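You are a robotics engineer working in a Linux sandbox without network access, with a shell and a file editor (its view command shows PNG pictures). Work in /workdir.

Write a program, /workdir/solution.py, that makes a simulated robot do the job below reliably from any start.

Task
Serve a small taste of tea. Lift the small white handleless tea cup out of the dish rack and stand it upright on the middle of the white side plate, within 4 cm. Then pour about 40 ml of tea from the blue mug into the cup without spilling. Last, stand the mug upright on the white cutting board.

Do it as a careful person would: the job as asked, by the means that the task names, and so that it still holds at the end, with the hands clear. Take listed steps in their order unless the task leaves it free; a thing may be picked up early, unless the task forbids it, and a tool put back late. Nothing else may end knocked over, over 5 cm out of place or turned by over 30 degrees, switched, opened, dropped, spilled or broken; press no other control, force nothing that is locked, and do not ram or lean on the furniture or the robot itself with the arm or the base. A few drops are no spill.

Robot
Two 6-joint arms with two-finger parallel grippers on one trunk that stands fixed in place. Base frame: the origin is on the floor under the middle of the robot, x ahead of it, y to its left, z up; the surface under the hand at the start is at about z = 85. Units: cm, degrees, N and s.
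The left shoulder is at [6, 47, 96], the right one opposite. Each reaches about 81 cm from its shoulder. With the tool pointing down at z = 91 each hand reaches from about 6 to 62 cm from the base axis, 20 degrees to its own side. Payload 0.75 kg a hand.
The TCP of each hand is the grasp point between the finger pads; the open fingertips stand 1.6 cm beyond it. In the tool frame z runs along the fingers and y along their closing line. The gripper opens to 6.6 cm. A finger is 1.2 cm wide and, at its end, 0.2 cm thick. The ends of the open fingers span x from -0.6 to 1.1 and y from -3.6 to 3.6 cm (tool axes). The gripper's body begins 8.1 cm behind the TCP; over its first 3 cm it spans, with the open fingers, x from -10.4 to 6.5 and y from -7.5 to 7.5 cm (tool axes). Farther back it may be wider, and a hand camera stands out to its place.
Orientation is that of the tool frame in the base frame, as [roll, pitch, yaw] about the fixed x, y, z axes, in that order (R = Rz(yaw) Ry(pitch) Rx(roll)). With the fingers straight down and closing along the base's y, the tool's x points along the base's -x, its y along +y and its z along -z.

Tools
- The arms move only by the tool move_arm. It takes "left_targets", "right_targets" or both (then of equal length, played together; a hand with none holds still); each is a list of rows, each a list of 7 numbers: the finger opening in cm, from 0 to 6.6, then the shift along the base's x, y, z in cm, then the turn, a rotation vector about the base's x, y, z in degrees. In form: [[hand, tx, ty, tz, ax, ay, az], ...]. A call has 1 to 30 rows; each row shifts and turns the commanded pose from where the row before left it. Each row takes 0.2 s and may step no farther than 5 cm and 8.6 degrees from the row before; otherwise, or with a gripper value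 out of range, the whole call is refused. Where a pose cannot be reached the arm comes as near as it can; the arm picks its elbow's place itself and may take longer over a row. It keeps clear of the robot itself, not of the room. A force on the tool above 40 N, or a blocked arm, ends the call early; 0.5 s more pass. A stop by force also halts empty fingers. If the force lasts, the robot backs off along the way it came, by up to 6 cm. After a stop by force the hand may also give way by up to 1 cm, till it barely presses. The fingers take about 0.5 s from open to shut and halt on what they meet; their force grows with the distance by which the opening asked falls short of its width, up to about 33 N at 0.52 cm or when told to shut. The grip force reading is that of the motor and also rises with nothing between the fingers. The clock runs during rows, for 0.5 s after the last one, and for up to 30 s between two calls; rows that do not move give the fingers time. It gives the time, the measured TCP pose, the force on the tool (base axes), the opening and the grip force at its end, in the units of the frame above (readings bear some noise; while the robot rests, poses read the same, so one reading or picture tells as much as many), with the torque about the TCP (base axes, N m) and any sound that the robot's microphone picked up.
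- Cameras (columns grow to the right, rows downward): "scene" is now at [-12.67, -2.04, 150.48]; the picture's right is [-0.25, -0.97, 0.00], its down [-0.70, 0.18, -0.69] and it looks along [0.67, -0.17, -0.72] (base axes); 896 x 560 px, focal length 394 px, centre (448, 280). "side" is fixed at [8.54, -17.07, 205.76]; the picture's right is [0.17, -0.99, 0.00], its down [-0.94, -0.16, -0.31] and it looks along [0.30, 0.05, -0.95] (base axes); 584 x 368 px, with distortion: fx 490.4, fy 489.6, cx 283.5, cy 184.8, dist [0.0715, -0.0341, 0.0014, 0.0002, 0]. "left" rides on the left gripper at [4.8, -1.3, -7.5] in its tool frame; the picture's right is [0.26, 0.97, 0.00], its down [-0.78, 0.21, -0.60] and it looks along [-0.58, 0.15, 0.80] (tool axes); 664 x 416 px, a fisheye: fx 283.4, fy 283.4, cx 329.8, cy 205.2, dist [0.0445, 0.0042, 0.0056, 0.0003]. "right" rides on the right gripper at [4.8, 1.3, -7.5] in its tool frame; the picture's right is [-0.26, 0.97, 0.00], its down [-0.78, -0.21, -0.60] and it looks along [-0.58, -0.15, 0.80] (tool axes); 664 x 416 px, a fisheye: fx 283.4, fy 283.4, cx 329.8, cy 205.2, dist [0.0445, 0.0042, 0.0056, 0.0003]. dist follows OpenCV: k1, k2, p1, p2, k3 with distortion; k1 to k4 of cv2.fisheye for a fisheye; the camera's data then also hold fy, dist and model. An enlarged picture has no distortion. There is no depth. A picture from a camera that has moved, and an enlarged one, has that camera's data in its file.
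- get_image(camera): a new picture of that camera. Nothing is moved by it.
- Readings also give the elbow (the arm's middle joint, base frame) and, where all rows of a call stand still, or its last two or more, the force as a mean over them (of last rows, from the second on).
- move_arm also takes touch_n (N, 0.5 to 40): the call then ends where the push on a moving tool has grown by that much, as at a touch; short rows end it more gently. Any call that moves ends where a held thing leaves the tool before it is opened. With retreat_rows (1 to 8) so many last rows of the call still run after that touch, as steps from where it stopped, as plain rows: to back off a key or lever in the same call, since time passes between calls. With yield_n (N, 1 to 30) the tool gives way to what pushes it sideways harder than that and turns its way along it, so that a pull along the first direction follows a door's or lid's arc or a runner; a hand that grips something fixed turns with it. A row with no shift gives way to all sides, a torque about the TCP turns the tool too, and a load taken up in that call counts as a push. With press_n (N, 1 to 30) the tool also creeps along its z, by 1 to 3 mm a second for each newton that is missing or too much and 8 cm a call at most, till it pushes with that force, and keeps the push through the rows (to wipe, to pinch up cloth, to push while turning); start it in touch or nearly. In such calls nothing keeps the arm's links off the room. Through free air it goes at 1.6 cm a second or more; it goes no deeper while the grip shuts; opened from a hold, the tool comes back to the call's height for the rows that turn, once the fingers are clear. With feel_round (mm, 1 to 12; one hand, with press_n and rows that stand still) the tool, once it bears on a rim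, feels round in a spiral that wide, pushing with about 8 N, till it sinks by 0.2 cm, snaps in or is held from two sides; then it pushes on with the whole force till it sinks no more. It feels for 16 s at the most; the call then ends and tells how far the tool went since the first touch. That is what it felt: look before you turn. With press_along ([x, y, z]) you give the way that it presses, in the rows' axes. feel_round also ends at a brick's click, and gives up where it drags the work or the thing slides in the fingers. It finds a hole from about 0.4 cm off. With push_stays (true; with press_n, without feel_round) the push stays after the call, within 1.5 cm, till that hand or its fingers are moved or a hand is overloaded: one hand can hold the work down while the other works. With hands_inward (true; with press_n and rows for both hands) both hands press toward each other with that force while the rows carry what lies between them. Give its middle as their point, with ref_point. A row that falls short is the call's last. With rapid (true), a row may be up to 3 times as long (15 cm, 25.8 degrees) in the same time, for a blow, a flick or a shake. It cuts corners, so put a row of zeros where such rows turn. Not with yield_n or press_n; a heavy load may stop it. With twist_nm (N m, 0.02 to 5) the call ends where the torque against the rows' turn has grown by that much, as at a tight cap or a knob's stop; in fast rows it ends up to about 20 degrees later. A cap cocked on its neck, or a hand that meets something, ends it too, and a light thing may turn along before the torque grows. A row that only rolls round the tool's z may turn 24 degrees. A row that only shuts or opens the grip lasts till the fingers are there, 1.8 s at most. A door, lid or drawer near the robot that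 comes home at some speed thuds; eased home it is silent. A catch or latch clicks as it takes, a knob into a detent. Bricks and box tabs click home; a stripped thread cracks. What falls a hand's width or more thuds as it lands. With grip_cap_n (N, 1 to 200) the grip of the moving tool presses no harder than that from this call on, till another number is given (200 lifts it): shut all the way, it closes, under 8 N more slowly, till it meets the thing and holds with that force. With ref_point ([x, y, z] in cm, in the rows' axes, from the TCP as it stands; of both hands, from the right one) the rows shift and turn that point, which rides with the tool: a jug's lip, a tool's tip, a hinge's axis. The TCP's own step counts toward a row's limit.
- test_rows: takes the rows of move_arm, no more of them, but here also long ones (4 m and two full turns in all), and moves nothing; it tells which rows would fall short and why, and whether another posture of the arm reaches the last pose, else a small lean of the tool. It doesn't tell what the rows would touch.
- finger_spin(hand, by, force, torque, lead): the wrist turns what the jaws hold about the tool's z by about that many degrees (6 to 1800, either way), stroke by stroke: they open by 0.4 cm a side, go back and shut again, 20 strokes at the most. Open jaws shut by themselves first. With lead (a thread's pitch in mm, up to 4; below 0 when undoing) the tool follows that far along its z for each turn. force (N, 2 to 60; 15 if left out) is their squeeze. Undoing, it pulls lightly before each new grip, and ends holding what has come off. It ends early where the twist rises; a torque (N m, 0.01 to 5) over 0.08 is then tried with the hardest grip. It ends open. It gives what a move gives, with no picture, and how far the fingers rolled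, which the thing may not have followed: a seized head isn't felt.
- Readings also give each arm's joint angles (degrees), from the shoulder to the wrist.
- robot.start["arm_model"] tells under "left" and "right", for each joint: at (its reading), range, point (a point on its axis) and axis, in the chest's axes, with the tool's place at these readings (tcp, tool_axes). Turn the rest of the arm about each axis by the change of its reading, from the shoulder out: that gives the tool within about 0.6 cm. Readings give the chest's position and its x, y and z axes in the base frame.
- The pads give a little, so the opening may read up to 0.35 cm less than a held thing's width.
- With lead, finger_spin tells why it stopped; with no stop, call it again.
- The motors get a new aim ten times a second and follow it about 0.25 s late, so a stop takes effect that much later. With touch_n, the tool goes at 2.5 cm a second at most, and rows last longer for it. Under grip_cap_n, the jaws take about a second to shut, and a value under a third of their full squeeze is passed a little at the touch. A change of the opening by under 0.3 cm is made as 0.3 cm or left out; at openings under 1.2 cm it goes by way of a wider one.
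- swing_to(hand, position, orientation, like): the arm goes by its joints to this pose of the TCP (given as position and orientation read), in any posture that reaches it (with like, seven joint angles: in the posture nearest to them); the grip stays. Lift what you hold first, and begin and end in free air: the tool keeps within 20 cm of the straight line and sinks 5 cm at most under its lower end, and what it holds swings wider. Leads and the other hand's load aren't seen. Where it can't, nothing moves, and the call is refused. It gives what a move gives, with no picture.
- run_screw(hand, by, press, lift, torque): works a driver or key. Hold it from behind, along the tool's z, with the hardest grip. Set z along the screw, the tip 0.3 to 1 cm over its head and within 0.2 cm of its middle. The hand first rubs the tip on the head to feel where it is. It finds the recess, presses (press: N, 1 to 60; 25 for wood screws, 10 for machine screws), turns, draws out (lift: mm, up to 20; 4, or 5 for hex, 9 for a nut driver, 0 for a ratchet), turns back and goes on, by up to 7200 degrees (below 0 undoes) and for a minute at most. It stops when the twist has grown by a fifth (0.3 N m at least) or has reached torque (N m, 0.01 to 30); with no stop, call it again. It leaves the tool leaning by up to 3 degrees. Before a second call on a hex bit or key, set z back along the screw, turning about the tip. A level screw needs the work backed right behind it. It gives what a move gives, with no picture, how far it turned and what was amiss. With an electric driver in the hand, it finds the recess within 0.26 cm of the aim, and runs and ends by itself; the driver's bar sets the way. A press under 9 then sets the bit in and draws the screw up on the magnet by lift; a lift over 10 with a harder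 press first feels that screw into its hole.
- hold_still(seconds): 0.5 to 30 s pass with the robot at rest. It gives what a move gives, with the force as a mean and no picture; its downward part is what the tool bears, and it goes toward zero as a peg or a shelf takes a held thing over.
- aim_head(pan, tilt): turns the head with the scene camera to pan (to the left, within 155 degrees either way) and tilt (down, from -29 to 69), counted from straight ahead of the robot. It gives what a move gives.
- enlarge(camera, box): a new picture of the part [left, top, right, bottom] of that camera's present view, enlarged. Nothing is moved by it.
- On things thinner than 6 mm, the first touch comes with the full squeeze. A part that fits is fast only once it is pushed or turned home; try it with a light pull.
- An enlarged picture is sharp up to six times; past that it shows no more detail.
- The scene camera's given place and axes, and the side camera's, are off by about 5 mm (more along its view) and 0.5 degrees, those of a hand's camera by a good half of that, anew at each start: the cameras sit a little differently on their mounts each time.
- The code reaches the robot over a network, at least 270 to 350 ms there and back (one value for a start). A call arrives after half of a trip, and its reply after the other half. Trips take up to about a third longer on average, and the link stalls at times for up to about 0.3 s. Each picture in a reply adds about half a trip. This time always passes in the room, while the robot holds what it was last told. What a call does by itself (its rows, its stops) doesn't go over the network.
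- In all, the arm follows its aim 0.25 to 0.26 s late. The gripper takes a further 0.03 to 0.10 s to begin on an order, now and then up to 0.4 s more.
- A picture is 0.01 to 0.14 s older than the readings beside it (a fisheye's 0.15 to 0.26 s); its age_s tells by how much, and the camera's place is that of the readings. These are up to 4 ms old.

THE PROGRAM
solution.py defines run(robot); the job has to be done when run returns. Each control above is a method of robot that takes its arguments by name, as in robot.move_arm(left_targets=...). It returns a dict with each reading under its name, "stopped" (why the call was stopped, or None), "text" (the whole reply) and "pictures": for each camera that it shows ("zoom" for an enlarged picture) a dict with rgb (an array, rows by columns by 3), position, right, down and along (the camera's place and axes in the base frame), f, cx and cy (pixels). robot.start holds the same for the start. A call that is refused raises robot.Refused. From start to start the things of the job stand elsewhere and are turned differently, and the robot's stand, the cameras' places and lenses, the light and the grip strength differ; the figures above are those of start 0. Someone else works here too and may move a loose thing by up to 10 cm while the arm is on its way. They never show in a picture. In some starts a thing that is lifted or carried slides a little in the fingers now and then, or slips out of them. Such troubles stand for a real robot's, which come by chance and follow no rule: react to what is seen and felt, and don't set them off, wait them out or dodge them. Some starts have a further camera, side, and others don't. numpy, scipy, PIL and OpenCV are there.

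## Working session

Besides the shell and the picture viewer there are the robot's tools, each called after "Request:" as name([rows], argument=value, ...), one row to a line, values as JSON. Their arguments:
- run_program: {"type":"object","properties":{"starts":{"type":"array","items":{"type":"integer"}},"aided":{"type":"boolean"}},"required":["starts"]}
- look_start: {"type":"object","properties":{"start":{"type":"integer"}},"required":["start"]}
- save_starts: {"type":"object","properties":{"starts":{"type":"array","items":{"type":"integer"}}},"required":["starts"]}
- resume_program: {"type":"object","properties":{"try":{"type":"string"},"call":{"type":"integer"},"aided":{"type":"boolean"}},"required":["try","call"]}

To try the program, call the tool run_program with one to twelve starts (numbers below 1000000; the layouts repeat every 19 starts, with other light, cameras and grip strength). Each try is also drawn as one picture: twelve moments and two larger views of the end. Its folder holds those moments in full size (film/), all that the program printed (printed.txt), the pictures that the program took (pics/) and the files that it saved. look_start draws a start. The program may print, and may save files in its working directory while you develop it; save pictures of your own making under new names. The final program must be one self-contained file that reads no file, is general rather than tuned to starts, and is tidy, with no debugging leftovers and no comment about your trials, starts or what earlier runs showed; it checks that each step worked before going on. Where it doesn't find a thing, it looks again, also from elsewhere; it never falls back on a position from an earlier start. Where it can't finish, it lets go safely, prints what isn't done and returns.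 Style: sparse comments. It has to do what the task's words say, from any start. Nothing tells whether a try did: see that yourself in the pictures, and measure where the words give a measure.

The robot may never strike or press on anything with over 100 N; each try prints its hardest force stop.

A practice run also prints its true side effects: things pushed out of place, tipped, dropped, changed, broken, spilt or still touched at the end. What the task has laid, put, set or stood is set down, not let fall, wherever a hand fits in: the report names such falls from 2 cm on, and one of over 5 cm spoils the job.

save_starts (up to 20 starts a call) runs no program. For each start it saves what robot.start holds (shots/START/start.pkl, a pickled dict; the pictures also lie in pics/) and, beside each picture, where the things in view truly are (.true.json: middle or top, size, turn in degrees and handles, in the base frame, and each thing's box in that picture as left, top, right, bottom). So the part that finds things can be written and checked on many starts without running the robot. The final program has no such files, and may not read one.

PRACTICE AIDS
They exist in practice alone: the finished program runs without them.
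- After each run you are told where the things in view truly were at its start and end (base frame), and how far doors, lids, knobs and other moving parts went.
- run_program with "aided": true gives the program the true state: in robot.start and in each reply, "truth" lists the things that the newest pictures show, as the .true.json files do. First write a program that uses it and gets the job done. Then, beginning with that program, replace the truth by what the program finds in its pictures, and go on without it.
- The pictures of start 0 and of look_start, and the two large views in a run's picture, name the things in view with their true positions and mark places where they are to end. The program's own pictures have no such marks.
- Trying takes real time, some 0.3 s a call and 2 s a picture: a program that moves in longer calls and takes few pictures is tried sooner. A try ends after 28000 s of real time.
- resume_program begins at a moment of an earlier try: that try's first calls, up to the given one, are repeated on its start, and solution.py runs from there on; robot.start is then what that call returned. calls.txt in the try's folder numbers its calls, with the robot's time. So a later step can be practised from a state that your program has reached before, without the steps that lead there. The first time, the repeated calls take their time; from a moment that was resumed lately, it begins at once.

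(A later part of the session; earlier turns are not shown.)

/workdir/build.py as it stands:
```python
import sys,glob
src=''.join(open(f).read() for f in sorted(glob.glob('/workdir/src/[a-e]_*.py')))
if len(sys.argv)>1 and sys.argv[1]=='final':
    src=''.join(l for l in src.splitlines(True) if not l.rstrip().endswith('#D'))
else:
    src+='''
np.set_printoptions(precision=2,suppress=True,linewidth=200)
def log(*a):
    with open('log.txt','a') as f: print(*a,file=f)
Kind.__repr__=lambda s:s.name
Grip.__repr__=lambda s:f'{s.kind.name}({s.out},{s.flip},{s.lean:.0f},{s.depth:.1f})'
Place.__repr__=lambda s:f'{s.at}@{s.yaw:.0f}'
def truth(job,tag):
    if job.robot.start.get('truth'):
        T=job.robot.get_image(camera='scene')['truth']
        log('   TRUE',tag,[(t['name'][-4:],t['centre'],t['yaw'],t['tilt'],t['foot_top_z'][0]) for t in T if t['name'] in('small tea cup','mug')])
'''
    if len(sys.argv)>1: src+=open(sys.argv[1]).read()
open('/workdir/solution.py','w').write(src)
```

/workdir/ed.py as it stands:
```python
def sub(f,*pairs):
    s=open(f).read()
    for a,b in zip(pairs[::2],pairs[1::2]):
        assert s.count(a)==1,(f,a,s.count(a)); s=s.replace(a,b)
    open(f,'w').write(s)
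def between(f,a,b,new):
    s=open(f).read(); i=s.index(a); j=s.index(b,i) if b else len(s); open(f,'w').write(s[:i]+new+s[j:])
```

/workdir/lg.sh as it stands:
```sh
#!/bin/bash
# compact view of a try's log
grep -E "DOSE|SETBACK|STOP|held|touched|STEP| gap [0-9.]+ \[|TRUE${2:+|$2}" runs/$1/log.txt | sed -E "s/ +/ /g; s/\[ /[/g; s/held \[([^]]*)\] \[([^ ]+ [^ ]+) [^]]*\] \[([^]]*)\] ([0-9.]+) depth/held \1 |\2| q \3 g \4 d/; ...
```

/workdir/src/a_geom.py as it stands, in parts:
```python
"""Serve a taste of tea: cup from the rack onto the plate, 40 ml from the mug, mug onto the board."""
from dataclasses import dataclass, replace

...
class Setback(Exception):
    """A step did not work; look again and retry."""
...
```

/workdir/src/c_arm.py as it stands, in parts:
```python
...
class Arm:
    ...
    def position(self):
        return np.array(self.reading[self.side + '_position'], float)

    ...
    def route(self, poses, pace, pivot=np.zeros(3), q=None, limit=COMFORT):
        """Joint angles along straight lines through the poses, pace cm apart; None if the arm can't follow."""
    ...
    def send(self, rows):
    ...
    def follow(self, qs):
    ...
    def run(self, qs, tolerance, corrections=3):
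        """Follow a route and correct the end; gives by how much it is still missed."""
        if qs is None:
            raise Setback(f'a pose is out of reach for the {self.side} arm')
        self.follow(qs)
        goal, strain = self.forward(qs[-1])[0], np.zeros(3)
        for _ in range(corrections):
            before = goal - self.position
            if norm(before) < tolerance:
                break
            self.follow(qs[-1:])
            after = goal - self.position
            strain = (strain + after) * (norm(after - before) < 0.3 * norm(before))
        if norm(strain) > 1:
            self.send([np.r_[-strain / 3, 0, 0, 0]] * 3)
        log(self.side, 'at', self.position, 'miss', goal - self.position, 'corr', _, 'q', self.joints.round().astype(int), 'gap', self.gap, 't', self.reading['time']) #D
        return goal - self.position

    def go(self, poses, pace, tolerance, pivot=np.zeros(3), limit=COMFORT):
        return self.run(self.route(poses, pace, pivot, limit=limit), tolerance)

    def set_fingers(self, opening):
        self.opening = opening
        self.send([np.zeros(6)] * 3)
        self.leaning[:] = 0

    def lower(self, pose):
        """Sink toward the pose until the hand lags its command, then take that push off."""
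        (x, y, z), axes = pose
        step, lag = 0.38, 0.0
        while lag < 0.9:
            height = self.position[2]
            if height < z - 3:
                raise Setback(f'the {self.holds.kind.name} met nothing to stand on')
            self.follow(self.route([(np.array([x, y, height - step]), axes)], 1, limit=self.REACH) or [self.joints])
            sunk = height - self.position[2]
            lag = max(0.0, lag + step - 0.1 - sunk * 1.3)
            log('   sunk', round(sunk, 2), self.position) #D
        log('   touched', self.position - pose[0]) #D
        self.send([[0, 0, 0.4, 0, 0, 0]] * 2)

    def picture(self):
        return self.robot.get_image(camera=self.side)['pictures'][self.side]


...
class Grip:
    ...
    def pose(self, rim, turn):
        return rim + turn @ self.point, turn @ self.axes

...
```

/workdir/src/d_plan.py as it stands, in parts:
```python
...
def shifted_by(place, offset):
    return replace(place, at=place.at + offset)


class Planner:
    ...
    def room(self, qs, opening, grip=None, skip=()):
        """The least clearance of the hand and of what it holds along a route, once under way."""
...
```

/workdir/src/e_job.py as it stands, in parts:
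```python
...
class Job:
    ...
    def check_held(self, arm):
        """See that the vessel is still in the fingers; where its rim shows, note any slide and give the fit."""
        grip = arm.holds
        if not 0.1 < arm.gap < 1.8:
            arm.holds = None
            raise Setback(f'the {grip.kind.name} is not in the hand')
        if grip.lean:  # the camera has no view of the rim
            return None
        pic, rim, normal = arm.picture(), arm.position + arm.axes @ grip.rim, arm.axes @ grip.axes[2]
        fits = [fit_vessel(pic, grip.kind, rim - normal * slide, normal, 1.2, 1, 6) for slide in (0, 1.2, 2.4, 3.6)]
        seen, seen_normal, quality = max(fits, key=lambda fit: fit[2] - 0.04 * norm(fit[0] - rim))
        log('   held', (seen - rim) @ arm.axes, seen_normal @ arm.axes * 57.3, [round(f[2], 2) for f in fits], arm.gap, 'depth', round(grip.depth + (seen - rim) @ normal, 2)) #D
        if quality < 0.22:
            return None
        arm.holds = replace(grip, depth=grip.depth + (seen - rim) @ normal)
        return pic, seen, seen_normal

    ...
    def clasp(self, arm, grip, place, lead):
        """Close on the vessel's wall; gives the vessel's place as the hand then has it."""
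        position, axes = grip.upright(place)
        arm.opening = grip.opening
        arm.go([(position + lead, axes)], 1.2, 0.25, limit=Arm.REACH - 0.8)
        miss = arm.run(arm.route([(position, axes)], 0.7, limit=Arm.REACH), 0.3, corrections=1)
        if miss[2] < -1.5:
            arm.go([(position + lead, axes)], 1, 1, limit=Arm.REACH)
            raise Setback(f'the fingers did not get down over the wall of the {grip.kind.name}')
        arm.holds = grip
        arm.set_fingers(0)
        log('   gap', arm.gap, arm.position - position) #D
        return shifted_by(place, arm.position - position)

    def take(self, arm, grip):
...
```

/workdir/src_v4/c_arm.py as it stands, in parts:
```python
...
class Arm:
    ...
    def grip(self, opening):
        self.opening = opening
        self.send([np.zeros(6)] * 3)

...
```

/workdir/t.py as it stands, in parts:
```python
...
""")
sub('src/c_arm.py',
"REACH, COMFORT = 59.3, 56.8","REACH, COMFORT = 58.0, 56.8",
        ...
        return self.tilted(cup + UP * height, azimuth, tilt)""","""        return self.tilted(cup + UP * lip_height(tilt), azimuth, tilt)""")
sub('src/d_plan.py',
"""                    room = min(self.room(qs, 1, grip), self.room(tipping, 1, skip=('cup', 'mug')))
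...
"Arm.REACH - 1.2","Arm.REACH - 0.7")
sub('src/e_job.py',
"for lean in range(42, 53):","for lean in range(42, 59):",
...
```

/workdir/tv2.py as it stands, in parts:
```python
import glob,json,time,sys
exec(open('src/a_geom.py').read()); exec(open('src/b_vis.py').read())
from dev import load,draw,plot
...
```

Request:
run_program(starts=[152,166,107,127,161,171,172,173,174,175], aided=true)

```text
start 152: the program ran to its end; ended at 334 s after 204 calls; force stops 0; side effects: none; picture: runs/033_start152/film.png
truly, at the start (base frame, cm): small tea cup middle [58.0, -7.8, 93.2], turned -90.0 degrees; side plate top [35.0, 9.1, 85.6], turned 176.0 degrees; mug middle [32.2, -12.5, 89.7], turned 132.0 degrees; board top [38.1, -39.7, 86.1], turned -94.0 degrees; beaded rice bowl middle [62.1, -16.3, 123.6], turned -60.0 degrees; plastic board middle [38.1, -39.7, 85.5], turned -94.0 degrees; beaded rice bowl middle [60.3, -17.8, 92.8], turned -90.0 degrees; dish rack middle [63.0, -4.3, 106.0], turned -90.0 degrees
truly, at the end (base frame, cm): small tea cup middle [35.2, 8.6, 89.1], turned -19.0 degrees; side plate top [35.0, 9.1, 85.6], turned 176.0 degrees; mug middle [37.0, -37.5, 90.8], turned 118.0 degrees; board top [38.1, -39.7, 86.1], turned -94.0 degrees; plastic board middle [38.1, -39.7, 85.5], turned -94.0 degrees
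truly, parts that move: rice cooker heat dial turns from 210 (shut) to 0 (open) degrees: 210 at the start, 210 to 210 on the way, 210 at the end; left store cupboard door turns from 0 (shut) to 108 (open) degrees: 0 at the start, 0 to 0 on the way, 0 at the end
Done: about 40 ml in the cup.

start 166: the program ran to its end; ended at 488 s after 309 calls; force stops 1, the hardest at 40 N; side effects: tea mug is still touched; picture: runs/033_start166/film.png
truly, at the start (base frame, cm): small tea cup middle [58.0, -7.8, 93.2], turned -90.0 degrees; side plate top [37.2, 18.1, 85.6], turned -109.0 degrees; mug middle [31.5, -18.2, 89.7], turned 151.0 degrees; board top [40.7, -46.9, 86.1], turned -40.0 degrees; beaded rice bowl middle [62.1, -16.3, 123.6], turned -60.0 degrees; plastic board middle [40.7, -46.9, 85.5], turned -40.0 degrees; beaded rice bowl middle [60.3, -17.8, 92.8], turned -90.0 degrees; dish rack middle [63.0, -4.3, 106.0], turned -90.0 degrees; side plate middle [37.2, 18.1, 86.0], turned -109.0 degrees
truly, at the end (base frame, cm): small tea cup middle [36.7, 17.8, 89.1], turned -58.0 degrees; side plate top [37.2, 18.1, 85.6], turned -109.0 degrees; mug middle [39.3, -47.7, 91.3], turned -97.0 degrees; board top [40.7, -46.9, 86.1], turned -40.0 degrees; plastic board middle [40.7, -46.9, 85.5], turned -40.0 degrees; scrubbing brush middle [63.0, -57.7, 89.2], turned -90.0 degrees; beaded rice bowl middle [60.3, -17.8, 92.8], turned -90.0 degrees; rice cooker heat dial middle [73.3, -46.0, 90.2], turned to 210.0 degrees (shut 210.0, open 0.0); side plate middle [37.2, 18.1, 86.0], turned -109.0 degrees; right store cupboard door middle [28.9, -43.4, 46.0], turned to 0.0 degrees (shut 0.0, open 108.0)
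truly, parts that move: rice cooker heat dial turns from 210 (shut) to 0 (open) degrees: 210 at the start, 210 to 210 on the way, 210 at the end; left store cupboard door turns from 0 (shut) to 108 (open) degrees: 0 at the start, 0 to 0 on the way, 0 at the end; right store cupboard door turns from 0 (shut) to 108 (open) degrees: 0 at the start, 0 to 0 on the way, 0 at the end
Setback: the mug has slid in the fingers
Setback: the right arm stopped in row 2 (right hand): the force on the tool passed its limit at 40 N (the readings are from after the stop); the commanded pose is now the measured one
Setback: the mug met nothing to stand on
Setback: the mug met nothing to stand on
Setback: the mug met nothing to stand on
Setback: the mug met nothing to stand on
Setback: the mug met nothing to stand on
Setback: the mug met nothing to stand on
Setback: the mug met nothing to stand on
Setback: the mug met nothing to stand on
Setback: the mug met nothing to stand on
Setback: the mug met nothing to stand on
Setback: the mug met nothing to stand on
Setback: the mug met nothing to stand on
Setback: the mug met nothing to stand on
Not done: the mug on the board

start 107: the program ran to its end; ended at 378 s after 241 calls; force stops 0; side effects: none; picture: runs/033_start107/film.png
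truly, at the start (base frame, cm): small tea cup middle [58.0, -2.8, 93.2], turned -90.0 degrees; side plate top [40.4, 10.7, 85.6], turned -89.0 degrees; mug middle [36.5, -7.6, 89.7], turned 73.0 degrees; board top [36.0, -38.7, 86.1], turned 101.0 degrees; beaded rice bowl middle [62.1, -11.3, 123.6], turned -60.0 degrees; plastic board middle [36.0, -38.7, 85.5], turned 101.0 degrees; beaded rice bowl middle [60.3, -12.8, 92.8], turned -90.0 degrees; dish rack middle [63.0, 0.7, 106.0], turned -90.0 degrees
truly, at the end (base frame, cm): small tea cup middle [39.5, 9.4, 89.1], turned -50.0 degrees; side plate top [40.4, 10.7, 85.6], turned -89.0 degrees; mug middle [36.6, -39.6, 90.8], turned -58.0 degrees; board top [36.0, -38.7, 86.1], turned 101.0 degrees; plastic board middle [36.0, -38.7, 85.5], turned 101.0 degrees; scrubbing brush middle [63.0, -52.7, 89.2], turned -90.0 degrees
truly, parts that move: rice cooker heat dial turns from 210 (shut) to 0 (open) degrees: 210 at the start, 210 to 210 on the way, 210 at the end; left store cupboard door turns from 0 (shut) to 108 (open) degrees: 0 at the start, 0 to 0 on the way, 0 at the end
Setback: the mug has slid in the fingers
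Done: about 42 ml in the cup.

start 127: the program ran to its end; ended at 397 s after 264 calls; force stops 0; side effects: none; picture: runs/033_start127/film.png
truly, at the start (base frame, cm): small tea cup middle [58.0, -2.8, 93.2], turned -90.0 degrees; side plate top [38.9, 18.8, 85.6], turned -81.0 degrees; mug middle [36.0, -6.5, 89.7], turned 142.0 degrees; board top [38.4, -33.8, 86.1], turned 175.0 degrees; beaded rice bowl middle [62.1, -11.3, 123.6], turned -60.0 degrees; plastic board middle [38.4, -33.8, 85.5], turned 175.0 degrees; dish rack middle [63.0, 0.8, 106.0], turned -90.0 degrees; beaded rice bowl middle [60.3, -12.8, 92.8], turned -90.0 degrees; side plate middle [38.9, 18.8, 86.0], turned -81.0 degrees; cream soup bowl middle [60.2, 6.5, 97.8], turned -90.0 degrees; cream soup bowl middle [60.2, 6.4, 96.4], turned -90.0 degrees
truly, at the end (base frame, cm): small tea cup middle [38.5, 19.1, 89.1], turned -49.0 degrees; side plate top [38.9, 18.8, 85.6], turned -81.0 degrees; mug middle [37.5, -36.0, 90.8], turned -84.0 degrees; board top [38.4, -33.8, 86.1], turned 175.0 degrees; plastic board middle [38.4, -33.8, 85.5], turned 175.0 degrees; side plate middle [38.9, 18.8, 86.0], turned -81.0 degrees; scrubbing brush middle [63.0, -52.7, 89.2], turned -90.0 degrees
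truly, parts that move: rice cooker heat dial turns from 210 (shut) to 0 (open) degrees: 210 at the start, 210 to 210 on the way, 210 at the end; left store cupboard door turns from 0 (shut) to 108 (open) degrees: 0 at the start, 0 to 0 on the way, 0 at the end
Done: about 37 ml in the cup.

start 161: the program ran to its end; ended at 363 s after 229 calls; force stops 0; side effects: none; picture: runs/033_start161/film.png
truly, at the start (base frame, cm): small tea cup middle [58.0, -2.8, 93.2], turned -90.0 degrees; side plate top [38.8, 16.0, 85.6], turned 11.0 degrees; mug middle [40.8, -16.1, 89.7], turned -166.0 degrees; board top [39.5, -40.9, 86.1], turned 33.0 degrees; beaded rice bowl middle [62.1, -11.3, 123.6], turned -60.0 degrees; plastic board middle [39.5, -40.9, 85.5], turned 33.0 degrees; beaded rice bowl middle [60.3, -12.8, 92.8], turned -90.0 degrees; dish rack middle [63.0, 0.8, 106.0], turned -90.0 degrees
truly, at the end (base frame, cm): small tea cup middle [39.0, 16.0, 89.1], turned 30.0 degrees; side plate top [38.8, 16.0, 85.6], turned 11.0 degrees; mug middle [40.0, -42.2, 90.8], turned -82.0 degrees; board top [39.5, -40.9, 86.1], turned 33.0 degrees; plastic board middle [39.5, -40.9, 85.5], turned 33.0 degrees; side plate middle [38.8, 16.0, 86.0], turned 11.0 degrees; scrubbing brush middle [63.0, -52.7, 89.2], turned -90.0 degrees
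truly, parts that move: rice cooker heat dial turns from 210 (shut) to 0 (open) degrees: 210 at the start, 210 to 210 on the way, 210 at the end
Setback: the cup is not in the hand
Setback: the mug has slid in the fingers
Done: about 36 ml in the cup.

start 171: the program ran to its end; ended at 442 s after 277 calls; force stops 0; side effects: none; picture: runs/033_start171/film.png
truly, at the start (base frame, cm): small tea cup middle [58.0, -7.8, 93.2], turned -90.0 degrees; side plate top [35.0, 9.1, 85.6], turned 176.0 degrees; mug middle [32.2, -12.5, 89.7], turned 132.0 degrees; board top [38.1, -39.7, 86.1], turned -94.0 degrees; beaded rice bowl middle [62.1, -16.3, 123.6], turned -60.0 degrees; plastic board middle [38.1, -39.7, 85.5], turned -94.0 degrees; beaded rice bowl middle [60.3, -17.8, 92.8], turned -90.0 degrees; dish rack middle [63.0, -4.3, 106.0], turned -90.0 degrees
truly, at the end (base frame, cm): small tea cup middle [35.2, 8.6, 89.1], turned -39.0 degrees; side plate top [35.0, 9.1, 85.6], turned 176.0 degrees; mug middle [36.8, -37.3, 90.8], turned 125.0 degrees; board top [38.1, -39.7, 86.1], turned -94.0 degrees; plastic board middle [38.1, -39.7, 85.5], turned -94.0 degrees
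truly, parts that move: rice cooker heat dial turns from 210 (shut) to 0 (open) degrees: 210 at the start, 210 to 210 on the way, 210 at the end; left store cupboard door turns from 0 (shut) to 108 (open) degrees: 0 at the start, 0 to 0 on the way, 0 at the end
Setback: the cup is not in the hand
Setback: the mug has slid in the fingers
Setback: the mug has slid in the fingers
Done: about 38 ml in the cup.

start 172: the program ran to its end; ended at 324 s after 210 calls; force stops 0; side effects: none; picture: runs/033_start172/film.png
truly, at the start (base frame, cm): small tea cup middle [58.0, -2.8, 93.2], turned -90.0 degrees; side plate top [37.9, 15.4, 85.6], turned 179.0 degrees; mug middle [38.6, -3.5, 89.7], turned 166.0 degrees; board top [37.0, -31.0, 86.1], turned -90.0 degrees; beaded rice bowl middle [62.1, -11.3, 123.6], turned -60.0 degrees; plastic board middle [37.0, -31.0, 85.5], turned -90.0 degrees; beaded rice bowl middle [60.3, -12.8, 92.8], turned -90.0 degrees; dish rack middle [63.0, 0.8, 106.0], turned -90.0 degrees; cream soup bowl middle [60.2, 6.5, 97.8], turned -90.0 degrees
truly, at the end (base frame, cm): small tea cup middle [37.5, 13.5, 89.1], turned -48.0 degrees; side plate top [37.9, 15.4, 85.6], turned 179.0 degrees; mug middle [34.8, -29.2, 90.8], turned 155.0 degrees; board top [37.0, -31.0, 86.1], turned -90.0 degrees; plastic board middle [37.0, -31.0, 85.5], turned -90.0 degrees; scrubbing brush middle [63.0, -52.7, 89.2], turned -90.0 degrees
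truly, parts that move: rice cooker heat dial turns from 210 (shut) to 0 (open) degrees: 210 at the start, 210 to 210 on the way, 210 at the end; left store cupboard door turns from 0 (shut) to 108 (open) degrees: 0 at the start, 0 to 0 on the way, 0 at the end
Done: about 40 ml in the cup.

start 173: the program ran to its end; ended at 374 s after 236 calls; force stops 0; side effects: none; picture: runs/033_start173/film.png
truly, at the start (base frame, cm): small tea cup middle [58.0, -7.8, 93.2], turned -90.0 degrees; side plate top [37.8, 11.8, 85.6], turned 86.0 degrees; mug middle [40.0, -22.4, 89.7], turned 88.0 degrees; board top [40.5, -45.6, 86.1], turned 4.0 degrees; beaded rice bowl middle [62.1, -16.3, 123.6], turned -60.0 degrees; dish rack middle [63.0, -4.2, 106.0], turned -90.0 degrees; plastic board middle [40.5, -45.6, 85.5], turned 4.0 degrees; beaded rice bowl middle [60.3, -17.8, 92.8], turned -90.0 degrees
truly, at the end (base frame, cm): small tea cup middle [37.7, 11.4, 89.1], turned -74.0 degrees; side plate top [37.8, 11.8, 85.6], turned 86.0 degrees; mug middle [40.1, -44.4, 90.8], turned 121.0 degrees; board top [40.5, -45.6, 86.1], turned 4.0 degrees; plastic board middle [40.5, -45.6, 85.5], turned 4.0 degrees
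truly, parts that move: rice cooker heat dial turns from 210 (shut) to 0 (open) degrees: 210 at the start, 210 to 210 on the way, 210 at the end
Setback: the cup is not in the hand
Done: about 39 ml in the cup.

start 174: the program ran to its end; ended at 371 s after 226 calls; force stops 0; side effects: none; picture: runs/033_start174/film.png
truly, at the start (base frame, cm): small tea cup middle [58.0, -7.8, 93.2], turned -90.0 degrees; side plate top [36.0, 11.3, 85.6], turned 24.0 degrees; mug middle [44.3, -10.0, 89.7], turned 76.0 degrees; board top [41.6, -43.6, 86.1], turned -82.0 degrees; beaded rice bowl middle [62.1, -16.3, 123.6], turned -60.0 degrees; dish rack middle [63.0, -4.3, 106.0], turned -90.0 degrees; plastic board middle [41.6, -43.6, 85.5], turned -82.0 degrees; beaded rice bowl middle [60.3, -17.8, 92.8], turned -90.0 degrees
truly, at the end (base frame, cm): small tea cup middle [35.6, 10.3, 89.1], turned -42.0 degrees; side plate top [36.0, 11.3, 85.6], turned 24.0 degrees; mug middle [42.7, -45.0, 90.8], turned -28.0 degrees; board top [41.6, -43.6, 86.1], turned -82.0 degrees; plastic board middle [41.6, -43.6, 85.5], turned -82.0 degrees
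truly, parts that move: rice cooker heat dial turns from 210 (shut) to 0 (open) degrees: 210 at the start, 210 to 210 on the way, 210 at the end; left store cupboard door turns from 0 (shut) to 108 (open) degrees: 0 at the start, 0 to 0 on the way, 0 at the end
Done: about 43 ml in the cup.

start 175: the program ran to its end; ended at 368 s after 243 calls; force stops 0; side effects: none; picture: runs/033_start175/film.png
truly, at the start (base frame, cm): small tea cup middle [58.0, -2.8, 93.2], turned -90.0 degrees; side plate top [35.9, 23.6, 85.6], turned 71.0 degrees; mug middle [33.6, -1.6, 89.7], turned -42.0 degrees; board top [40.5, -36.7, 86.1], turned -3.0 degrees; side plate middle [35.9, 23.6, 86.0], turned 71.0 degrees; beaded rice bowl middle [62.1, -11.3, 123.6], turned -60.0 degrees; dish rack middle [63.0, 0.7, 106.0], turned -90.0 degrees; cream soup bowl middle [60.2, 6.5, 97.8], turned -90.0 degrees; cream soup bowl middle [60.2, 6.4, 96.4], turned -90.0 degrees; cream soup bowl middle [60.2, 6.5, 95.1], turned -90.0 degrees; cream soup bowl middle [60.3, 6.5, 93.7], turned -90.0 degrees; cream soup bowl middle [60.3, 6.5, 92.4], turned -90.0 degrees; plastic board middle [40.5, -36.7, 85.5], turned -3.0 degrees; beaded rice bowl middle [60.3, -12.8, 92.8], turned -90.0 degrees
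truly, at the end (base frame, cm): small tea cup middle [35.4, 23.7, 89.1], turned -61.0 degrees; side plate top [35.9, 23.6, 85.6], turned 72.0 degrees; mug middle [41.8, -36.6, 90.8], turned 20.0 degrees; board top [40.5, -36.7, 86.1], turned -3.0 degrees; plastic board middle [40.5, -36.7, 85.5], turned -3.0 degrees; side plate middle [35.9, 23.6, 86.0], turned 72.0 degrees
truly, parts that move: rice cooker heat dial turns from 210 (shut) to 0 (open) degrees: 210 at the start, 210 to 210 on the way, 210 at the end; left store cupboard door turns from 0 (shut) to 108 (open) degrees: 0 at the start, 0 to 0 on the way, 0 at the end
Done: about 40 ml in the cup.
```

```bash
cd /workdir; awk '/STEP the mug on/{f=1} f' runs/033_start166/log.txt | grep -vE "^   (plate|board|rack)" | head -64 | cut -c1-170; for s in 161 171 173; do echo == $s; grep -B7 -m1 "cup is not in the hand" runs/033_start$s/log.txt | cut -c1-150; done; python3 dry.py 0 2>&1 | tail -5
```

```text
STEP the mug on the board
transfer [(21.0, mug(-104,-1,0,3.8)), (0.9, mug(-104,1,0,3.8))]
right at [26.71  0.5  99.14] miss [-0.07 -0.35  0.06] corr 0 q [ 66  34  52   1  93 -72] gap 6.55 t 339.7
   sight mug [0.14 0.62 0.46] [ 2.24 -3.52 57.15] 0.83
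   offset [0.3  0.36 0.43]
right at [26.63 -0.39 97.65] miss [-0.12 -0.   -0.02] corr 0 q [ 66  32  59   0  89 -72] gap 2.84 t 342.0
right at [26.5  -0.35 91.34] miss [ 0.01 -0.04 -0.21] corr 0 q [ 66  34  69   0  77 -72] gap 2.84 t 345.1
   gap 0.54 [-0.09  0.06  0.14]
right at [26.5  -0.27 94.55] miss [-0.08 -0.06  0.22] corr 2 q [ 66  33  64   0  83 -72] gap 0.4 t 351.7
   TRUE taken [(' cup', [36.7, 17.8, 89.1], -58.0, 0, 85.6), ('mug', [31.0, 0.9, 91.5], -40.0, 1, 86.7)]
   held [0.67 0.47 1.53] [  4.28   1.16 -57.13] [0.38, 0.47, 0.47, 0.28] 0.4 depth 2.27
   sunk 0.36 [26.43 -0.43 94.19]
   sunk 0.29 [26.24 -0.36 93.9 ]
   sunk 0.18 [26.45 -0.42 93.72]
   sunk 0.56 [26.48 -0.36 93.16]
   sunk 0.05 [26.57 -0.18 93.11]
   sunk 0.29 [26.5  -0.24 92.82]
   sunk 0.01 [26.5  -0.24 92.81]
   sunk 0.0 [26.49 -0.24 92.81]
   sunk 0.01 [26.48 -0.24 92.8 ]
   touched [ 0.06  0.09 -0.  ]
right at [26.22 -0.66 98.24] miss [0.08 0.1  1.1 ] corr 0 q [ 66  33  56   0  93 -72] gap 2.92 t 370.4
SETBACK the mug has slid in the fingers
right at [ 24.88 -48.73 112.26] miss [ 0.11  0.22 -0.26] corr 0 q [ -5 -30 106   0 104  -5] gap 2.92 t 376.0
   examine mug [29.   1.5 94.5] [28.92  1.35 94.22] 0.95
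   mug [28.71  1.33 94.5 ]@-40 tea 31.6 True
   examine cup [35.69 16.98 92.6 ] [36.31 17.21 91.85] 0.81
   cup holds 38.4 True
STEP the mug on the board
transfer [(20.9, mug(82,1,0,3.8)), (1.0, mug(-126,1,0,3.8))]
right at [25.52  1.09 99.26] miss [-0.05 -0.28 -0.03] corr 0 q [ 68  34  52   0  93 -36] gap 6.59 t 388.8
   sight mug [-0.08  0.72  0.44] [ 1.7  -4.64 57.09] 0.74
   offset [0.05 0.37 0.47]
right at [25.28  0.78 97.53] miss [-0.06  0.04  0.14] corr 0 q [ 68  34  57   0  90 -36] gap 2.92 t 391.0
right at [25.33  0.8  91.02] miss [-0.11  0.02  0.15] corr 0 q [ 68  35  66   0  78 -36] gap 2.92 t 395.5
   gap 0.43 [ 0.09 -0.03 -0.19]
right at [25.39  0.78 94.05] miss [-0.08  0.01  0.43] corr 1 q [ 68  35  61   0  85 -36] gap 0.4 t 400.9
   TRUE taken [(' cup', [36.7, 17.8, 89.1], -58.0, 0, 85.6), ('mug', [30.5, 0.0, 93.0], -48.0, 4, 87.8)]
   held [ 0.29  0.39 -0.22] [  0.13   0.94 -57.29] [0.45, 0.36, 0.17, 0.22] 0.4 depth 4.02
carry mug(-126,1,0,4.0) 1.0 [ 39.5 -46.5  95.6]@270
   held [0.19 0.33 0.23] [ -2.26  -0.03 -57.26] [0.45, 0.42, 0.2, 0.17] 0.36 depth 3.79
   held [ 0.2   0.32 -0.  ] [ -2.73  -0.23 -57.23] [0.45, 0.36, 0.22, 0.12] 0.36 depth 3.79
   held [ 0.24  0.27 -0.29] [  1.9    0.99 -57.26] [0.32, 0.3, 0.19, 0.08] 0.36 depth 4.08
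   held [0.23 0.37 0.19] [ -1.53  -0.84 -57.27] [0.42, 0.34, 0.23, 0.17] 0.36 depth 3.89
   held [ 0.23  0.36 -0.02] [ -1.36  -0.9  -57.28] [0.41, 0.33, 0.14, 0.08] 0.36 depth 3.91
   held [0.21 0.35 0.01] [ -1.44  -0.84 -57.28] [0.4, 0.34, 0.17, 0.13] 0.36 depth 3.9
   held [0.17 0.29 0.04] [ -1.51  -0.15 -57.28] [0.42, 0.36, 0.12, 0.1] 0.36 depth 3.86
   held [0.17 0.3  0.03] [ -2.24   0.14 -57.26] [0.44, 0.38, 0.08, 0.12] 0.36 depth 3.83
   held [ 0.2   0.31 -0.05] [ -1.22  -0.41 -57.29] [0.49, 0.37, 0.16, 0.11] 0.36 depth 3.88
   held [0.17 0.22 0.56] [ -1.81  -0.67 -57.27] [0.43, 0.41, 0.23, 0.2] 0.4 depth 3.32
right at [ 36.57 -44.03  95.69] miss [ 0.03  0.05 -0.14] corr 0 q [  6  -6 117   0  69 -48] gap 0.36 t 430.2
   held [ 0.11  0.18 -0.02] [ -1.43  -0.68 -57.28] [0.32, 0.31, 0.17, 0.1] 0.36 depth 3.34
   TRUE over [(' cup', [36.7, 17.8, 89.1], -58.0, 0, 85.6), ('mug', [39.3, -48.4, 94.3], -98.0, 6, 88.8)]
   sunk 0.32 [ 36.69 -43.98  95.37]
   sunk 0.44 [ 36.59 -43.86  94.93]
   sunk 0.33 [ 36.62 -44.03  94.6 ]
   sunk 0.41 [ 36.63 -43.86  94.19]
   sunk 0.33 [ 36.55 -44.08  93.86]
   sunk 0.34 [ 36.64 -43.95  93.52]
   sunk 0.44 [ 36.57 -43.95  93.08]
   sunk 0.31 [ 36.65 -44.04  92.77]
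   sunk 0.05 [ 36.66 -44.04  92.72]
   sunk 0.12 [ 36.74 -43.98  92.6 ]
   sunk 0.11 [ 36.71 -44.14  92.49]
== 161
   sight cup [ 0.95  0.01 -0.52] [ 4.3  -3.46 57.03] 0.69
   offset [ 1.3  -0.27 -0.37]
right at [56.63 -2.42 98.7 ] miss [ 0.01 -0.01  0.13] corr 0 q [41 41 52  1 46 -1] gap 2.9 t 16.7
right at [57.71 -1.43 95.74] miss [-0.18 -0.2  -0.71] corr 0 q [41 45 50  1 42 -1] gap 2.87 t 20.2
   gap 1.23 [-0.01  0.27  0.43]
right at [ 56.65  -2.25 103.09] miss [-0.07  0.07 -0.02] corr 1 q [41 38 49  1 47 -1] gap 0.0 t 30.8
   TRUE lifted [(' cup', [57.4, -1.9, 93.2], -61.0, 0, 89.7), ('mug', [40.8, -16.1, 89.7], -166.0, 0, 85.0)]
SETBACK the cup is not in the hand
== 171
   sight cup [-0.18  0.93 -0.07] [-1.09  1.07 57.28] 0.84
   offset [-0.26  1.   -0.06]
right at [55.58 -6.21 99.27] miss [ 0.2   0.01 -0.13] corr 0 q [39 32 66  3 40 -5] gap 2.9 t 15.3
right at [56.77 -5.19 95.64] miss [-0.1  -0.21 -0.3 ] corr 0 q [39 37 64  3 36 -5] gap 2.9 t 18.7
   gap 1.25 [-0.04  0.14  0.13]
right at [ 56.1   -5.9  103.12] miss [-0.14  0.04 -0.05] corr 2 q [39 33 56  3 48 -4] gap 0.0 t 31.7
   TRUE lifted [(' cup', [56.8, -6.7, 93.2], -68.0, 0, 89.7), ('mug', [32.2, -12.5, 89.7], 132.0, 0, 85.0)]
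SETBACK the cup is not in the hand
== 173
   sight cup [ 1.31 -1.82 -0.7 ] [ 1.97  1.44 57.25] 0.8
   offset [ 1.47 -1.7  -0.53]
right at [56.39 -7.27 98.72] miss [ 0.04 -0.14 -0.05] corr 0 q [37 33 66  5 39 -8] gap 2.91 t 15.7
right at [57.28 -6.52 95.54] miss [ 0.05 -0.08 -0.67] corr 0 q [37 36 66  6 35 -8] gap 2.88 t 19.1
   gap 1.12 [0.   0.01 0.42]
right at [ 56.71  -7.3  102.8 ] miss [-0.05  0.11  0.09] corr 2 q [37 32 59  4 47 -7] gap 0.0 t 30.8
   TRUE lifted [(' cup', [58.9, -8.4, 93.2], -125.0, 0, 89.7), ('mug', [40.0, -22.4, 89.7], 88.0, 0, 85.0)]
SETBACK the cup is not in the hand
                              ~~~~~~~~~~~~~~~~~^^^^^^^^^^^^^^^^^^^^^^^^^^^^
  File "/workdir/solution.py", line 722, in room
    if not qs:
           ^^
ValueError: The truth value of an array with more than one element is ambiguous. Use a.any() or a.all()
```

```bash
cd /workdir; awk '/STEP the mug on/{f=1} f' runs/033_start166/log.txt | grep -vE "^   (plate|board|rack)" | sed -n 65,92p | cut -c1-200; sed -n 10,18p runs/033_start171/calls.txt | tr '\n' ' '; cp solution.py /tmp/keep.py; cat > solution.py <<'E'
def log(*a):
    with open('log.txt','a') as f: print(*a,file=f)
def run(robot):
    def show(tag, r):
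        T=robot.get_image(camera='scene')['truth']
        log(tag, r['time'], r['right_position'], r['right_opening'], r['right_finger_force'], r['stopped'], [(t['centre'],t['yaw'],t['tilt'],t['foot_top_z']) for t in T if t['name']=='small tea cup'])
    show('start',robot.start)
    for i in range(10):
        r=robot.move_arm(right_targets=[[0,-0.1,-0.1,0.9,0,0,0]])
        show(i,r)
E
```

```text
   sunk 0.13 [ 36.65 -44.12  92.36]
   sunk 0.16 [ 36.73 -44.02  92.2 ]
   sunk 0.28 [ 36.77 -43.85  91.92]
   sunk 0.28 [ 36.73 -43.82  91.64]
   sunk 0.27 [ 36.74 -43.86  91.37]
   sunk 0.48 [ 36.65 -43.95  90.89]
   sunk 0.28 [ 36.65 -43.97  90.61]
   sunk 0.4 [ 36.6  -44.01  90.21]
   sunk 0.27 [ 36.62 -43.96  89.94]
STOP stopped in row 2 (right hand): the force on the tool passed its limit at 40 N (the readings are from after the stop); the commanded pose is now the measured one [ 36.63 -43.96  90.02] 33.7
SETBACK the right arm stopped in row 2 (right hand): the force on the tool passed its limit at 40 N (the readings are from after the stop); the commanded pose is now the measured one
   held [0.22 0.16 2.94] [ -2.32  -3.77 -57.13] [0.12, 0.18, 0.24, 0.2] 0.47 depth 0.41
right at [ 36.67 -43.97  90.03] miss [-0.04  0.01  0.01] corr 0 q [  6  -1 123   0  58 -49] gap 0.47 t 461.8
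SETBACK the mug met nothing to stand on
   held [0.25 0.16 0.08] [ -1.2   -3.33 -57.19] [0.21, 0.2, 0.13, 0.07] 0.47 depth 0.32
right at [ 36.68 -43.97  90.04] miss [-0.01 -0.   -0.01] corr 0 q [  6  -1 123   0  58 -49] gap 0.47 t 464.0
SETBACK the mug met nothing to stand on
   held [0.22 0.13 0.06] [ -1.38  -3.55 -57.17] [0.21, 0.2, 0.17, 0.08] 0.47 depth 0.34
right at [ 36.67 -43.92  90.02] miss [ 0.01 -0.05  0.01] corr 0 q [  6  -1 123   0  58 -48] gap 0.47 t 466.1
SETBACK the mug met nothing to stand on
   held [0.24 0.11 0.1 ] [ -0.59  -3.2  -57.21] [0.23, 0.19, 0.15, 0.07] 0.47 depth 0.31
right at [ 36.69 -43.92  90.02] miss [-0.02  0.    0.01] corr 0 q [  6  -1 123   0  58 -48] gap 0.47 t 468.3
SETBACK the mug met nothing to stand on
   held [0.25 0.1  0.  ] [ -1.6   -1.53 -57.26] [0.2, 0.19, 0.07, 0.09] 0.47 depth 0.3
right at [ 36.86 -43.92  90.04] miss [-0.17  0.   -0.02] corr 0 q [  6  -1 123   0  57 -49] gap 0.47 t 470.4
SETBACK the mug met nothing to stand on
   held [0.23 0.13 0.06] [ -1.22  -0.98 -57.28] [0.22, 0.19, 0.07, 0.07] 0.47 depth 0.24
right at [ 36.87 -43.91  90.05] miss [-0.01 -0.01  0.  ] corr 0 q [  6  -1 123   0  57 -48] gap 0.47 t 472.5
10 15.3 s move_arm 11 17.5 s move_arm 12 18.7 s move_arm 13 25.0 s move_arm 14 28.0 s move_arm 15 29.2 s move_arm 16 30.5 s move_arm 17 31.7 s move_arm 18 32.0 s get_image 
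```

Request:
resume_program(try="033_start171", call=13, aided=true)

```text
start 171: the program ran to its end; ended at 41 s after 21 calls; force stops 0; side effects: none; picture: runs/034_start171/film.png
truly, at the start (base frame, cm): small tea cup middle [58.0, -7.8, 93.2], turned -90.0 degrees; side plate top [35.0, 9.1, 85.6], turned 176.0 degrees; mug middle [32.2, -12.5, 89.7], turned 132.0 degrees; board top [38.1, -39.7, 86.1], turned -94.0 degrees; beaded rice bowl middle [62.1, -16.3, 123.6], turned -60.0 degrees; plastic board middle [38.1, -39.7, 85.5], turned -94.0 degrees; beaded rice bowl middle [60.3, -17.8, 92.8], turned -90.0 degrees; dish rack middle [63.0, -4.3, 106.0], turned -90.0 degrees
truly, at the end (base frame, cm): small tea cup middle [57.2, -6.9, 93.2], turned -61.0 degrees; side plate top [35.0, 9.1, 85.6], turned 176.0 degrees; mug middle [32.2, -12.5, 89.7], turned 132.0 degrees; board top [38.1, -39.7, 86.1], turned -94.0 degrees; cream soup bowl middle [60.2, 1.5, 97.8], turned -90.0 degrees; cream soup bowl middle [60.2, 1.4, 96.4], turned -90.0 degrees; dish rack middle [63.0, -4.3, 106.0], turned -90.0 degrees; cream soup bowl middle [60.2, 1.5, 95.1], turned -90.0 degrees; cream soup bowl middle [60.2, 1.5, 93.7], turned -90.0 degrees; cream soup bowl middle [60.2, 1.5, 92.4], turned -90.0 degrees; beaded rice bowl middle [60.3, -17.8, 92.8], turned -90.0 degrees; patterned side plate middle [69.1, -7.0, 94.5], turned -99.0 degrees; beaded rice bowl middle [62.1, -16.3, 123.6], turned -60.0 degrees; side plate middle [35.0, 9.1, 86.0], turned 176.0 degrees; plastic board middle [38.1, -39.7, 85.5], turned -94.0 degrees; rice cooker heat dial middle [73.3, -46.0, 90.2], turned to 210.0 degrees (shut 210.0, open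 0.0)
truly, parts that move: rice cooker heat dial turns from 210 (shut) to 0 (open) degrees: 210 at the start, 210 to 210 on the way, 210 at the end
```

```bash
cd /workdir; cat runs/034_start171/log.txt; for d in runs/02[5-9]_start* runs/03[23]_start*; do awk -v d=${d#runs/} '/^   gap/&&!g{g=$2; e=$0} /TRUE lifted/&&g&&!p{p=1; split(prev,a,"gap "); split(a[2],b," "); printf "%s %s>%s; ", substr(d,10), g, b[1]} {prev=$0}' $d/log.txt; done
```

```text
start 25.0 [56.63, -5.26, 95.48] 1.25 26.8 None [([57.9, -8.0, 93.3], -91.0, 2, [89.7, 96.9])]
0 26.5 [56.41, -5.26, 95.47] 1.18 26.7 None [([57.8, -8.0, 93.3], -89.0, 3, [89.7, 97.0])]
1 28.1 [56.23, -5.33, 95.53] 1.05 27.1 None [([57.7, -8.1, 93.4], -87.0, 4, [89.6, 97.1])]
2 29.6 [56.0, -5.52, 95.6] 0.8 26.4 None [([57.8, -8.1, 93.5], -82.0, 7, [89.6, 97.4])]
3 31.2 [55.88, -5.83, 95.65] 0.78 27.1 None [([57.7, -8.5, 93.5], -82.0, 6, [89.7, 97.4])]
4 32.7 [55.86, -5.86, 95.99] 0.78 27.4 None [([57.6, -8.5, 93.9], -82.0, 5, [90.1, 97.7])]
5 34.3 [55.75, -5.98, 96.67] 0.78 27.1 None [([57.5, -8.6, 94.6], -82.0, 5, [90.8, 98.4])]
6 35.8 [55.65, -6.06, 97.65] 0.78 27.0 None [([57.4, -8.7, 95.6], -82.0, 5, [91.8, 99.4])]
7 37.4 [55.58, -6.15, 98.66] 0.78 26.6 None [([57.3, -8.8, 96.6], -82.0, 5, [92.8, 100.4])]
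8 38.9 [55.64, -6.14, 99.83] 0.0 0.0 None [([57.2, -6.9, 93.2], -61.0, 0, [89.7, 96.7])]
9 40.6 [55.59, -6.24, 100.02] 0.0 21.2 stopped in row 1 (right hand): the held thing left the tool; the commanded pose is now the measured one [([57.2, -6.9, 93.2], -61.0, 0, [89.7, 96.7])]
101 1.08>0.74; 102 0.8>0.66; 103 1.03>0.71; 104 1.0>0.59; 105 0.94>0.68; 106 0.94>0.78; 107 1.28>0.87; 108 1.13>0.36; 109 0.99>0.76; 110 1.38>0.47; 122 0.59>0.42; 127 0.57>0.67; 102 0.8>0.35; 107 1.17>0.87; 12 1.22>0.86; 125 0.81>0.49; 127 0.9>0.4; 131 1.29>0.37; 132 1.18>0.78; 133 1.21>0.86; 152 1.07>0.71; 153 1.04>0.74; 154 1.25>0.85; 155 1.23>0.73; 156 1.11>0.72; 157 1.02>0.77; 158 1.12>0.73; 160 0.91>0.64; 161 1.08>0.7; 162 0.88>0.66; 166 0.83>0.65; 167 0.96>0.72; 107 1.34>0.87; 156 1.14>0.72; 161 1.23>0.73; 166 0.76>0.61; 107 1.22>0.87; 127 0.88>0.67; 152 1.3>0.44; 161 1.23>0.0; 166 0.79>0.68; 171 1.25>0.0; 172 1.1>0.74; 173 1.12>0.0; 174 1.09>0.78; 175 1.08>0.75; 
```

```bash
cd /workdir; python3 - <<'E'
from ed import *
between('src/c_arm.py','    def lower(self, pose):','    def picture(self):','''    def lower(self, pose):
        """Sink to the pose and a little past it, or until the hand lags its command; then take that push off."""
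        (x, y, z), axes = pose
        step, lag = 0.38, 0.0
        with suppress(Overload):
            while lag < 0.9 and (height := self.position[2]) > z - 1.5:
                self.follow(self.route([(np.array([x, y, height - step]), axes)], 1, limit=self.REACH) or [self.joints])
                sunk = height - self.position[2]
                lag = max(0.0, lag + step - 0.1 - sunk * 1.3)
                log('   sunk', round(sunk, 2), self.position) #D
        log('   touched', self.position - pose[0]) #D
        self.send([[0, 0, 0.4, 0, 0, 0]] * 2)

''')
sub('src/a_geom.py','from dataclasses import','from contextlib import suppress\nfrom dataclasses import')
sub('src/d_plan.py','''        if not qs:
            return -np.inf''','''        if qs is None:
            return -np.inf''')
E
sed -n 15,30p dry.py; grep -h touched runs/02[89]_*/log.txt runs/03[23]_*/log.txt | sed -E 's/.*\[ *//; s/\]//' | awk '{print $3}' | sort -n | awk '{a[NR]=$1} END{print NR, a[1],a[2],a[3],a[int(NR*.05)],a[int(NR/2)],a[int(NR*.95)],a[NR-2],a[NR-1],a[NR]}'; for s in 107 161 171; do echo == $s;  ./lg.sh 033_start$s | grep -B7 "SETBACK the mug" | cut -c1-130; done
```

```text
class R:
    Refused=ZeroDivisionError
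def setq(a,q):
    P,A=a.forward(q); a.reading=dict(a.reading); a.reading[a.side+'_joint angles']=np.insert(q*a.signs,2,0); a.reading[a.side+'_position']=P
    a.reading[a.side+'_orientation']=Rotation.from_matrix(A).as_euler('xyz',degrees=True); a.reading[a.side+'_opening']=GAP
GAP=float(([a[2:] for a in sys.argv if a.startswith('-g')]+[.9])[0]); ROWS=[0]; JOB=[None]; WORST=[]
def follow(a,qs):
    ROWS[0]+=len(qs); j=JOB[0]
    if len(qs)>9 and 'rack' in j.world and not(a.holds and j.world.in_rack(a.position)) and not j.world.in_rack(a.forward(qs[-1])[0]):
        WORST.append((float(round(j.planner(a).room(qs[1:-2],a.opening,a.holds),1)),sys._getframe(2).f_code.co_name,sys._getframe(3).f_code.co_name,len(j.story)))
    setq(a,qs[-1])
S.truth=lambda *a:None
Arm.follow=follow; Arm.send=lambda a,rows:None; Arm.trace=lambda a,p:None
def lower(a,pose): a.go([pose],1,1,limit=58)
Arm.lower=lower
class J(Job):
150 -0.96 -0.55 -0.52 -0.43 0.05 0.75 0.98 1. 1.13
== 107
 TRUE over [ cup [40.0 11.0 92.0] -61.0 6 88.1 mug [36.5 -7.6 89.7] 73.0 0 85.0]
 touched [0.08 0.12 0.88]
tea in the cup
 gap 0.42 [-0.12 0.09 0.02]
 TRUE taken [ cup [39.5 9.4 89.1] -50.0 0 85.6 mug [36.7 -7.5 90.5] 73.0 4 85.4]
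 held -0.01 0.08 2.24 |-2.37 1.08| q 0.43 0.69 0.67 0.64 g 0.87 d 1.56
 touched [0.34 -0.16 0.37]
SETBACK the mug has slid in the fingers
== 161
 held -0.06 -0.23 -0.05 |-2.33 -1.43| q 0.55 0.51 0.25 0.13 g 0.49 d 3.84
 held -0.1 -0.12 0.26 |-4.46 -0.37| q 0.61 0.42 0.39 0.09 g 0.45 d 3.58
 held -0.06 -0.09 -0.01 |-4.73 -0.23| q 0.68 0.47 0.17 0.11 g 0.45 d 3.59
 held -0.05 -0.06 -0.03 |-4.68 -0.09| q 0.65 0.5 0.17 0.13 g 0.45 d 3.62
 held 0.1 0.02 -0.05 |-2.7 2.14| q 0.45 0.47 0.15 0.12 g 0.45 d 3.67
 held -0.18 -0.03 0.48 |-6.77 -0.09| q 0.62 0.48 0.27 0.12 g 0.38 d 3.19
 held -0.36 0.56 0.53 |-3.56 -3.01| q 0.49 0.47 0.12 0.12 g 0.38 d 2.66
SETBACK the mug has slid in the fingers
== 171
 TRUE over [ cup [35.1 8.9 92.0] -38.0 1 88.4 mug [32.2 -12.5 89.7] 132.0 0 85.0]
 touched [-0.06 0.17 0.55]
tea in the cup
 gap 0.53 [0.04 0. -0.15]
 TRUE taken [ cup [35.2 8.6 89.1] -39.0 0 85.6 mug [32.0 -12.6 91.9] 133.0 2 87.0]
 held 0.04 0.1 1.3  |-0.11 1.37| q 0.67 0.64 0.61 0.2 g 0.47 d 2.5
 touched [0.01 0.11 0.15]
SETBACK the mug has slid in the fingers
--
 touched [0.09 -0. 0.19]
mug on the board
 gap 0.5 [-0.03 -0.04 0.01]
 TRUE taken [ cup [35.2 8.6 89.1] -39.0 0 85.6 mug [28.2 -5.6 93.6] 169.0 2 88.6]
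 held -0.05 -0.02 -0.23 |-1.66 -0.5| q 0.56 0.44 0.22 0.18 g 0.5 d 4.03
 held 0.1 -0.03 0.05 |-1.59 -0.04| q 0.49 0.38 0.17 0.2 g 0.5 d 3.98
 held 0.22 0.14 1.75 |0.39 1.14| q 0.65 0.62 0.6 0.47 g 0.93 d 2.23
SETBACK the mug has slid in the fingers
```

```bash
cd /workdir; python3 - <<'E'
from ed import *
sub('src/d_plan.py','''        if qs is None:
            return -np.inf''','''        if not qs:
            return -np.inf''')
sub('dry.py','room(qs[1:-2],','room(list(qs[1:-2]),','if len(qs)>9 and','if len(qs)>3 and')
sub('src/e_job.py','''        if not 0.1 < arm.gap < 1.8:
            arm.holds = None
''','''        if arm.gap < 0.1:
            arm.holds = None
''','''        if miss[2] < -1.5:
            arm.go([(position + lead, axes)], 1, 1, limit=Arm.REACH)
            raise Setback(f'the fingers did not get down over the wall of the {grip.kind.name}')
        arm.holds = grip
        arm.set_fingers(0)
        log('   gap', arm.gap, arm.position - position) #D
        return shifted_by(place, arm.position - position)
''','''        if miss[2] > -1.5:
            arm.set_fingers(0)
            log('   gap', arm.gap, arm.position - position) #D
            if 0.1 < arm.gap < 1.8:
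                arm.holds = grip
                return shifted_by(place, arm.position - position)
            arm.set_fingers(grip.opening)
        arm.go([(position + lead, axes)], 1, 1, limit=Arm.REACH)
        raise Setback(f'the fingers missed the wall of the {grip.kind.name}')
''')
E
python3 build.py; python3 dry.py -j8 2>&1 | tail -19 | sed -E 's/ .*rows/ rows/' | tr '\n' ';'
```

```text
0 rows 482 room (-2.4, 'clasp', 'take', 1) 6s ;1 rows 475 room (-2.4, 'clasp', 'take', 1) 7s ;2 rows 483 room (-2.4, 'clasp', 'take', 1) 7s ;3 rows 480 room (-2.4, 'clasp', 'take', 1) 6s ;4 rows 435 room (-2.4, 'clasp', 'take', 2) 8s ;5 rows 467 room (-2.4, 'clasp', 'take', 2) 8s ;6 rows 474 room (-2.4, 'clasp', 'take', 1) 7s ;7 rows 518 room (-2.4, 'clasp', 'take', 2) 20s ;8 rows 471 room (-2.4, 'clasp', 'take', 2) 12s ;9 rows 423 room (-2.4, 'clasp', 'take', 1) 8s ;10 rows 469 room (-2.4, 'clasp', 'take', 1) 7s ;11 rows 465 room (-2.4, 'clasp', 'take', 2) 8s ;12 rows 473 room (-2.4, 'clasp', 'take', 1) 7s ;13 rows 507 room (-2.4, 'clasp', 'take', 2) 17s ;14 rows 505 room (-2.4, 'clasp', 'take', 2) 22s ;15 rows 545 room (-2.4, 'clasp', 'take', 2) 19s ;16 rows 464 room (-2.4, 'clasp', 'take', 1) 7s ;17 rows 512 room (-2.4, 'clasp', 'take', 2) 23s ;18 rows 467 room (-2.4, 'clasp', 'take', 1) 8s ;
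```

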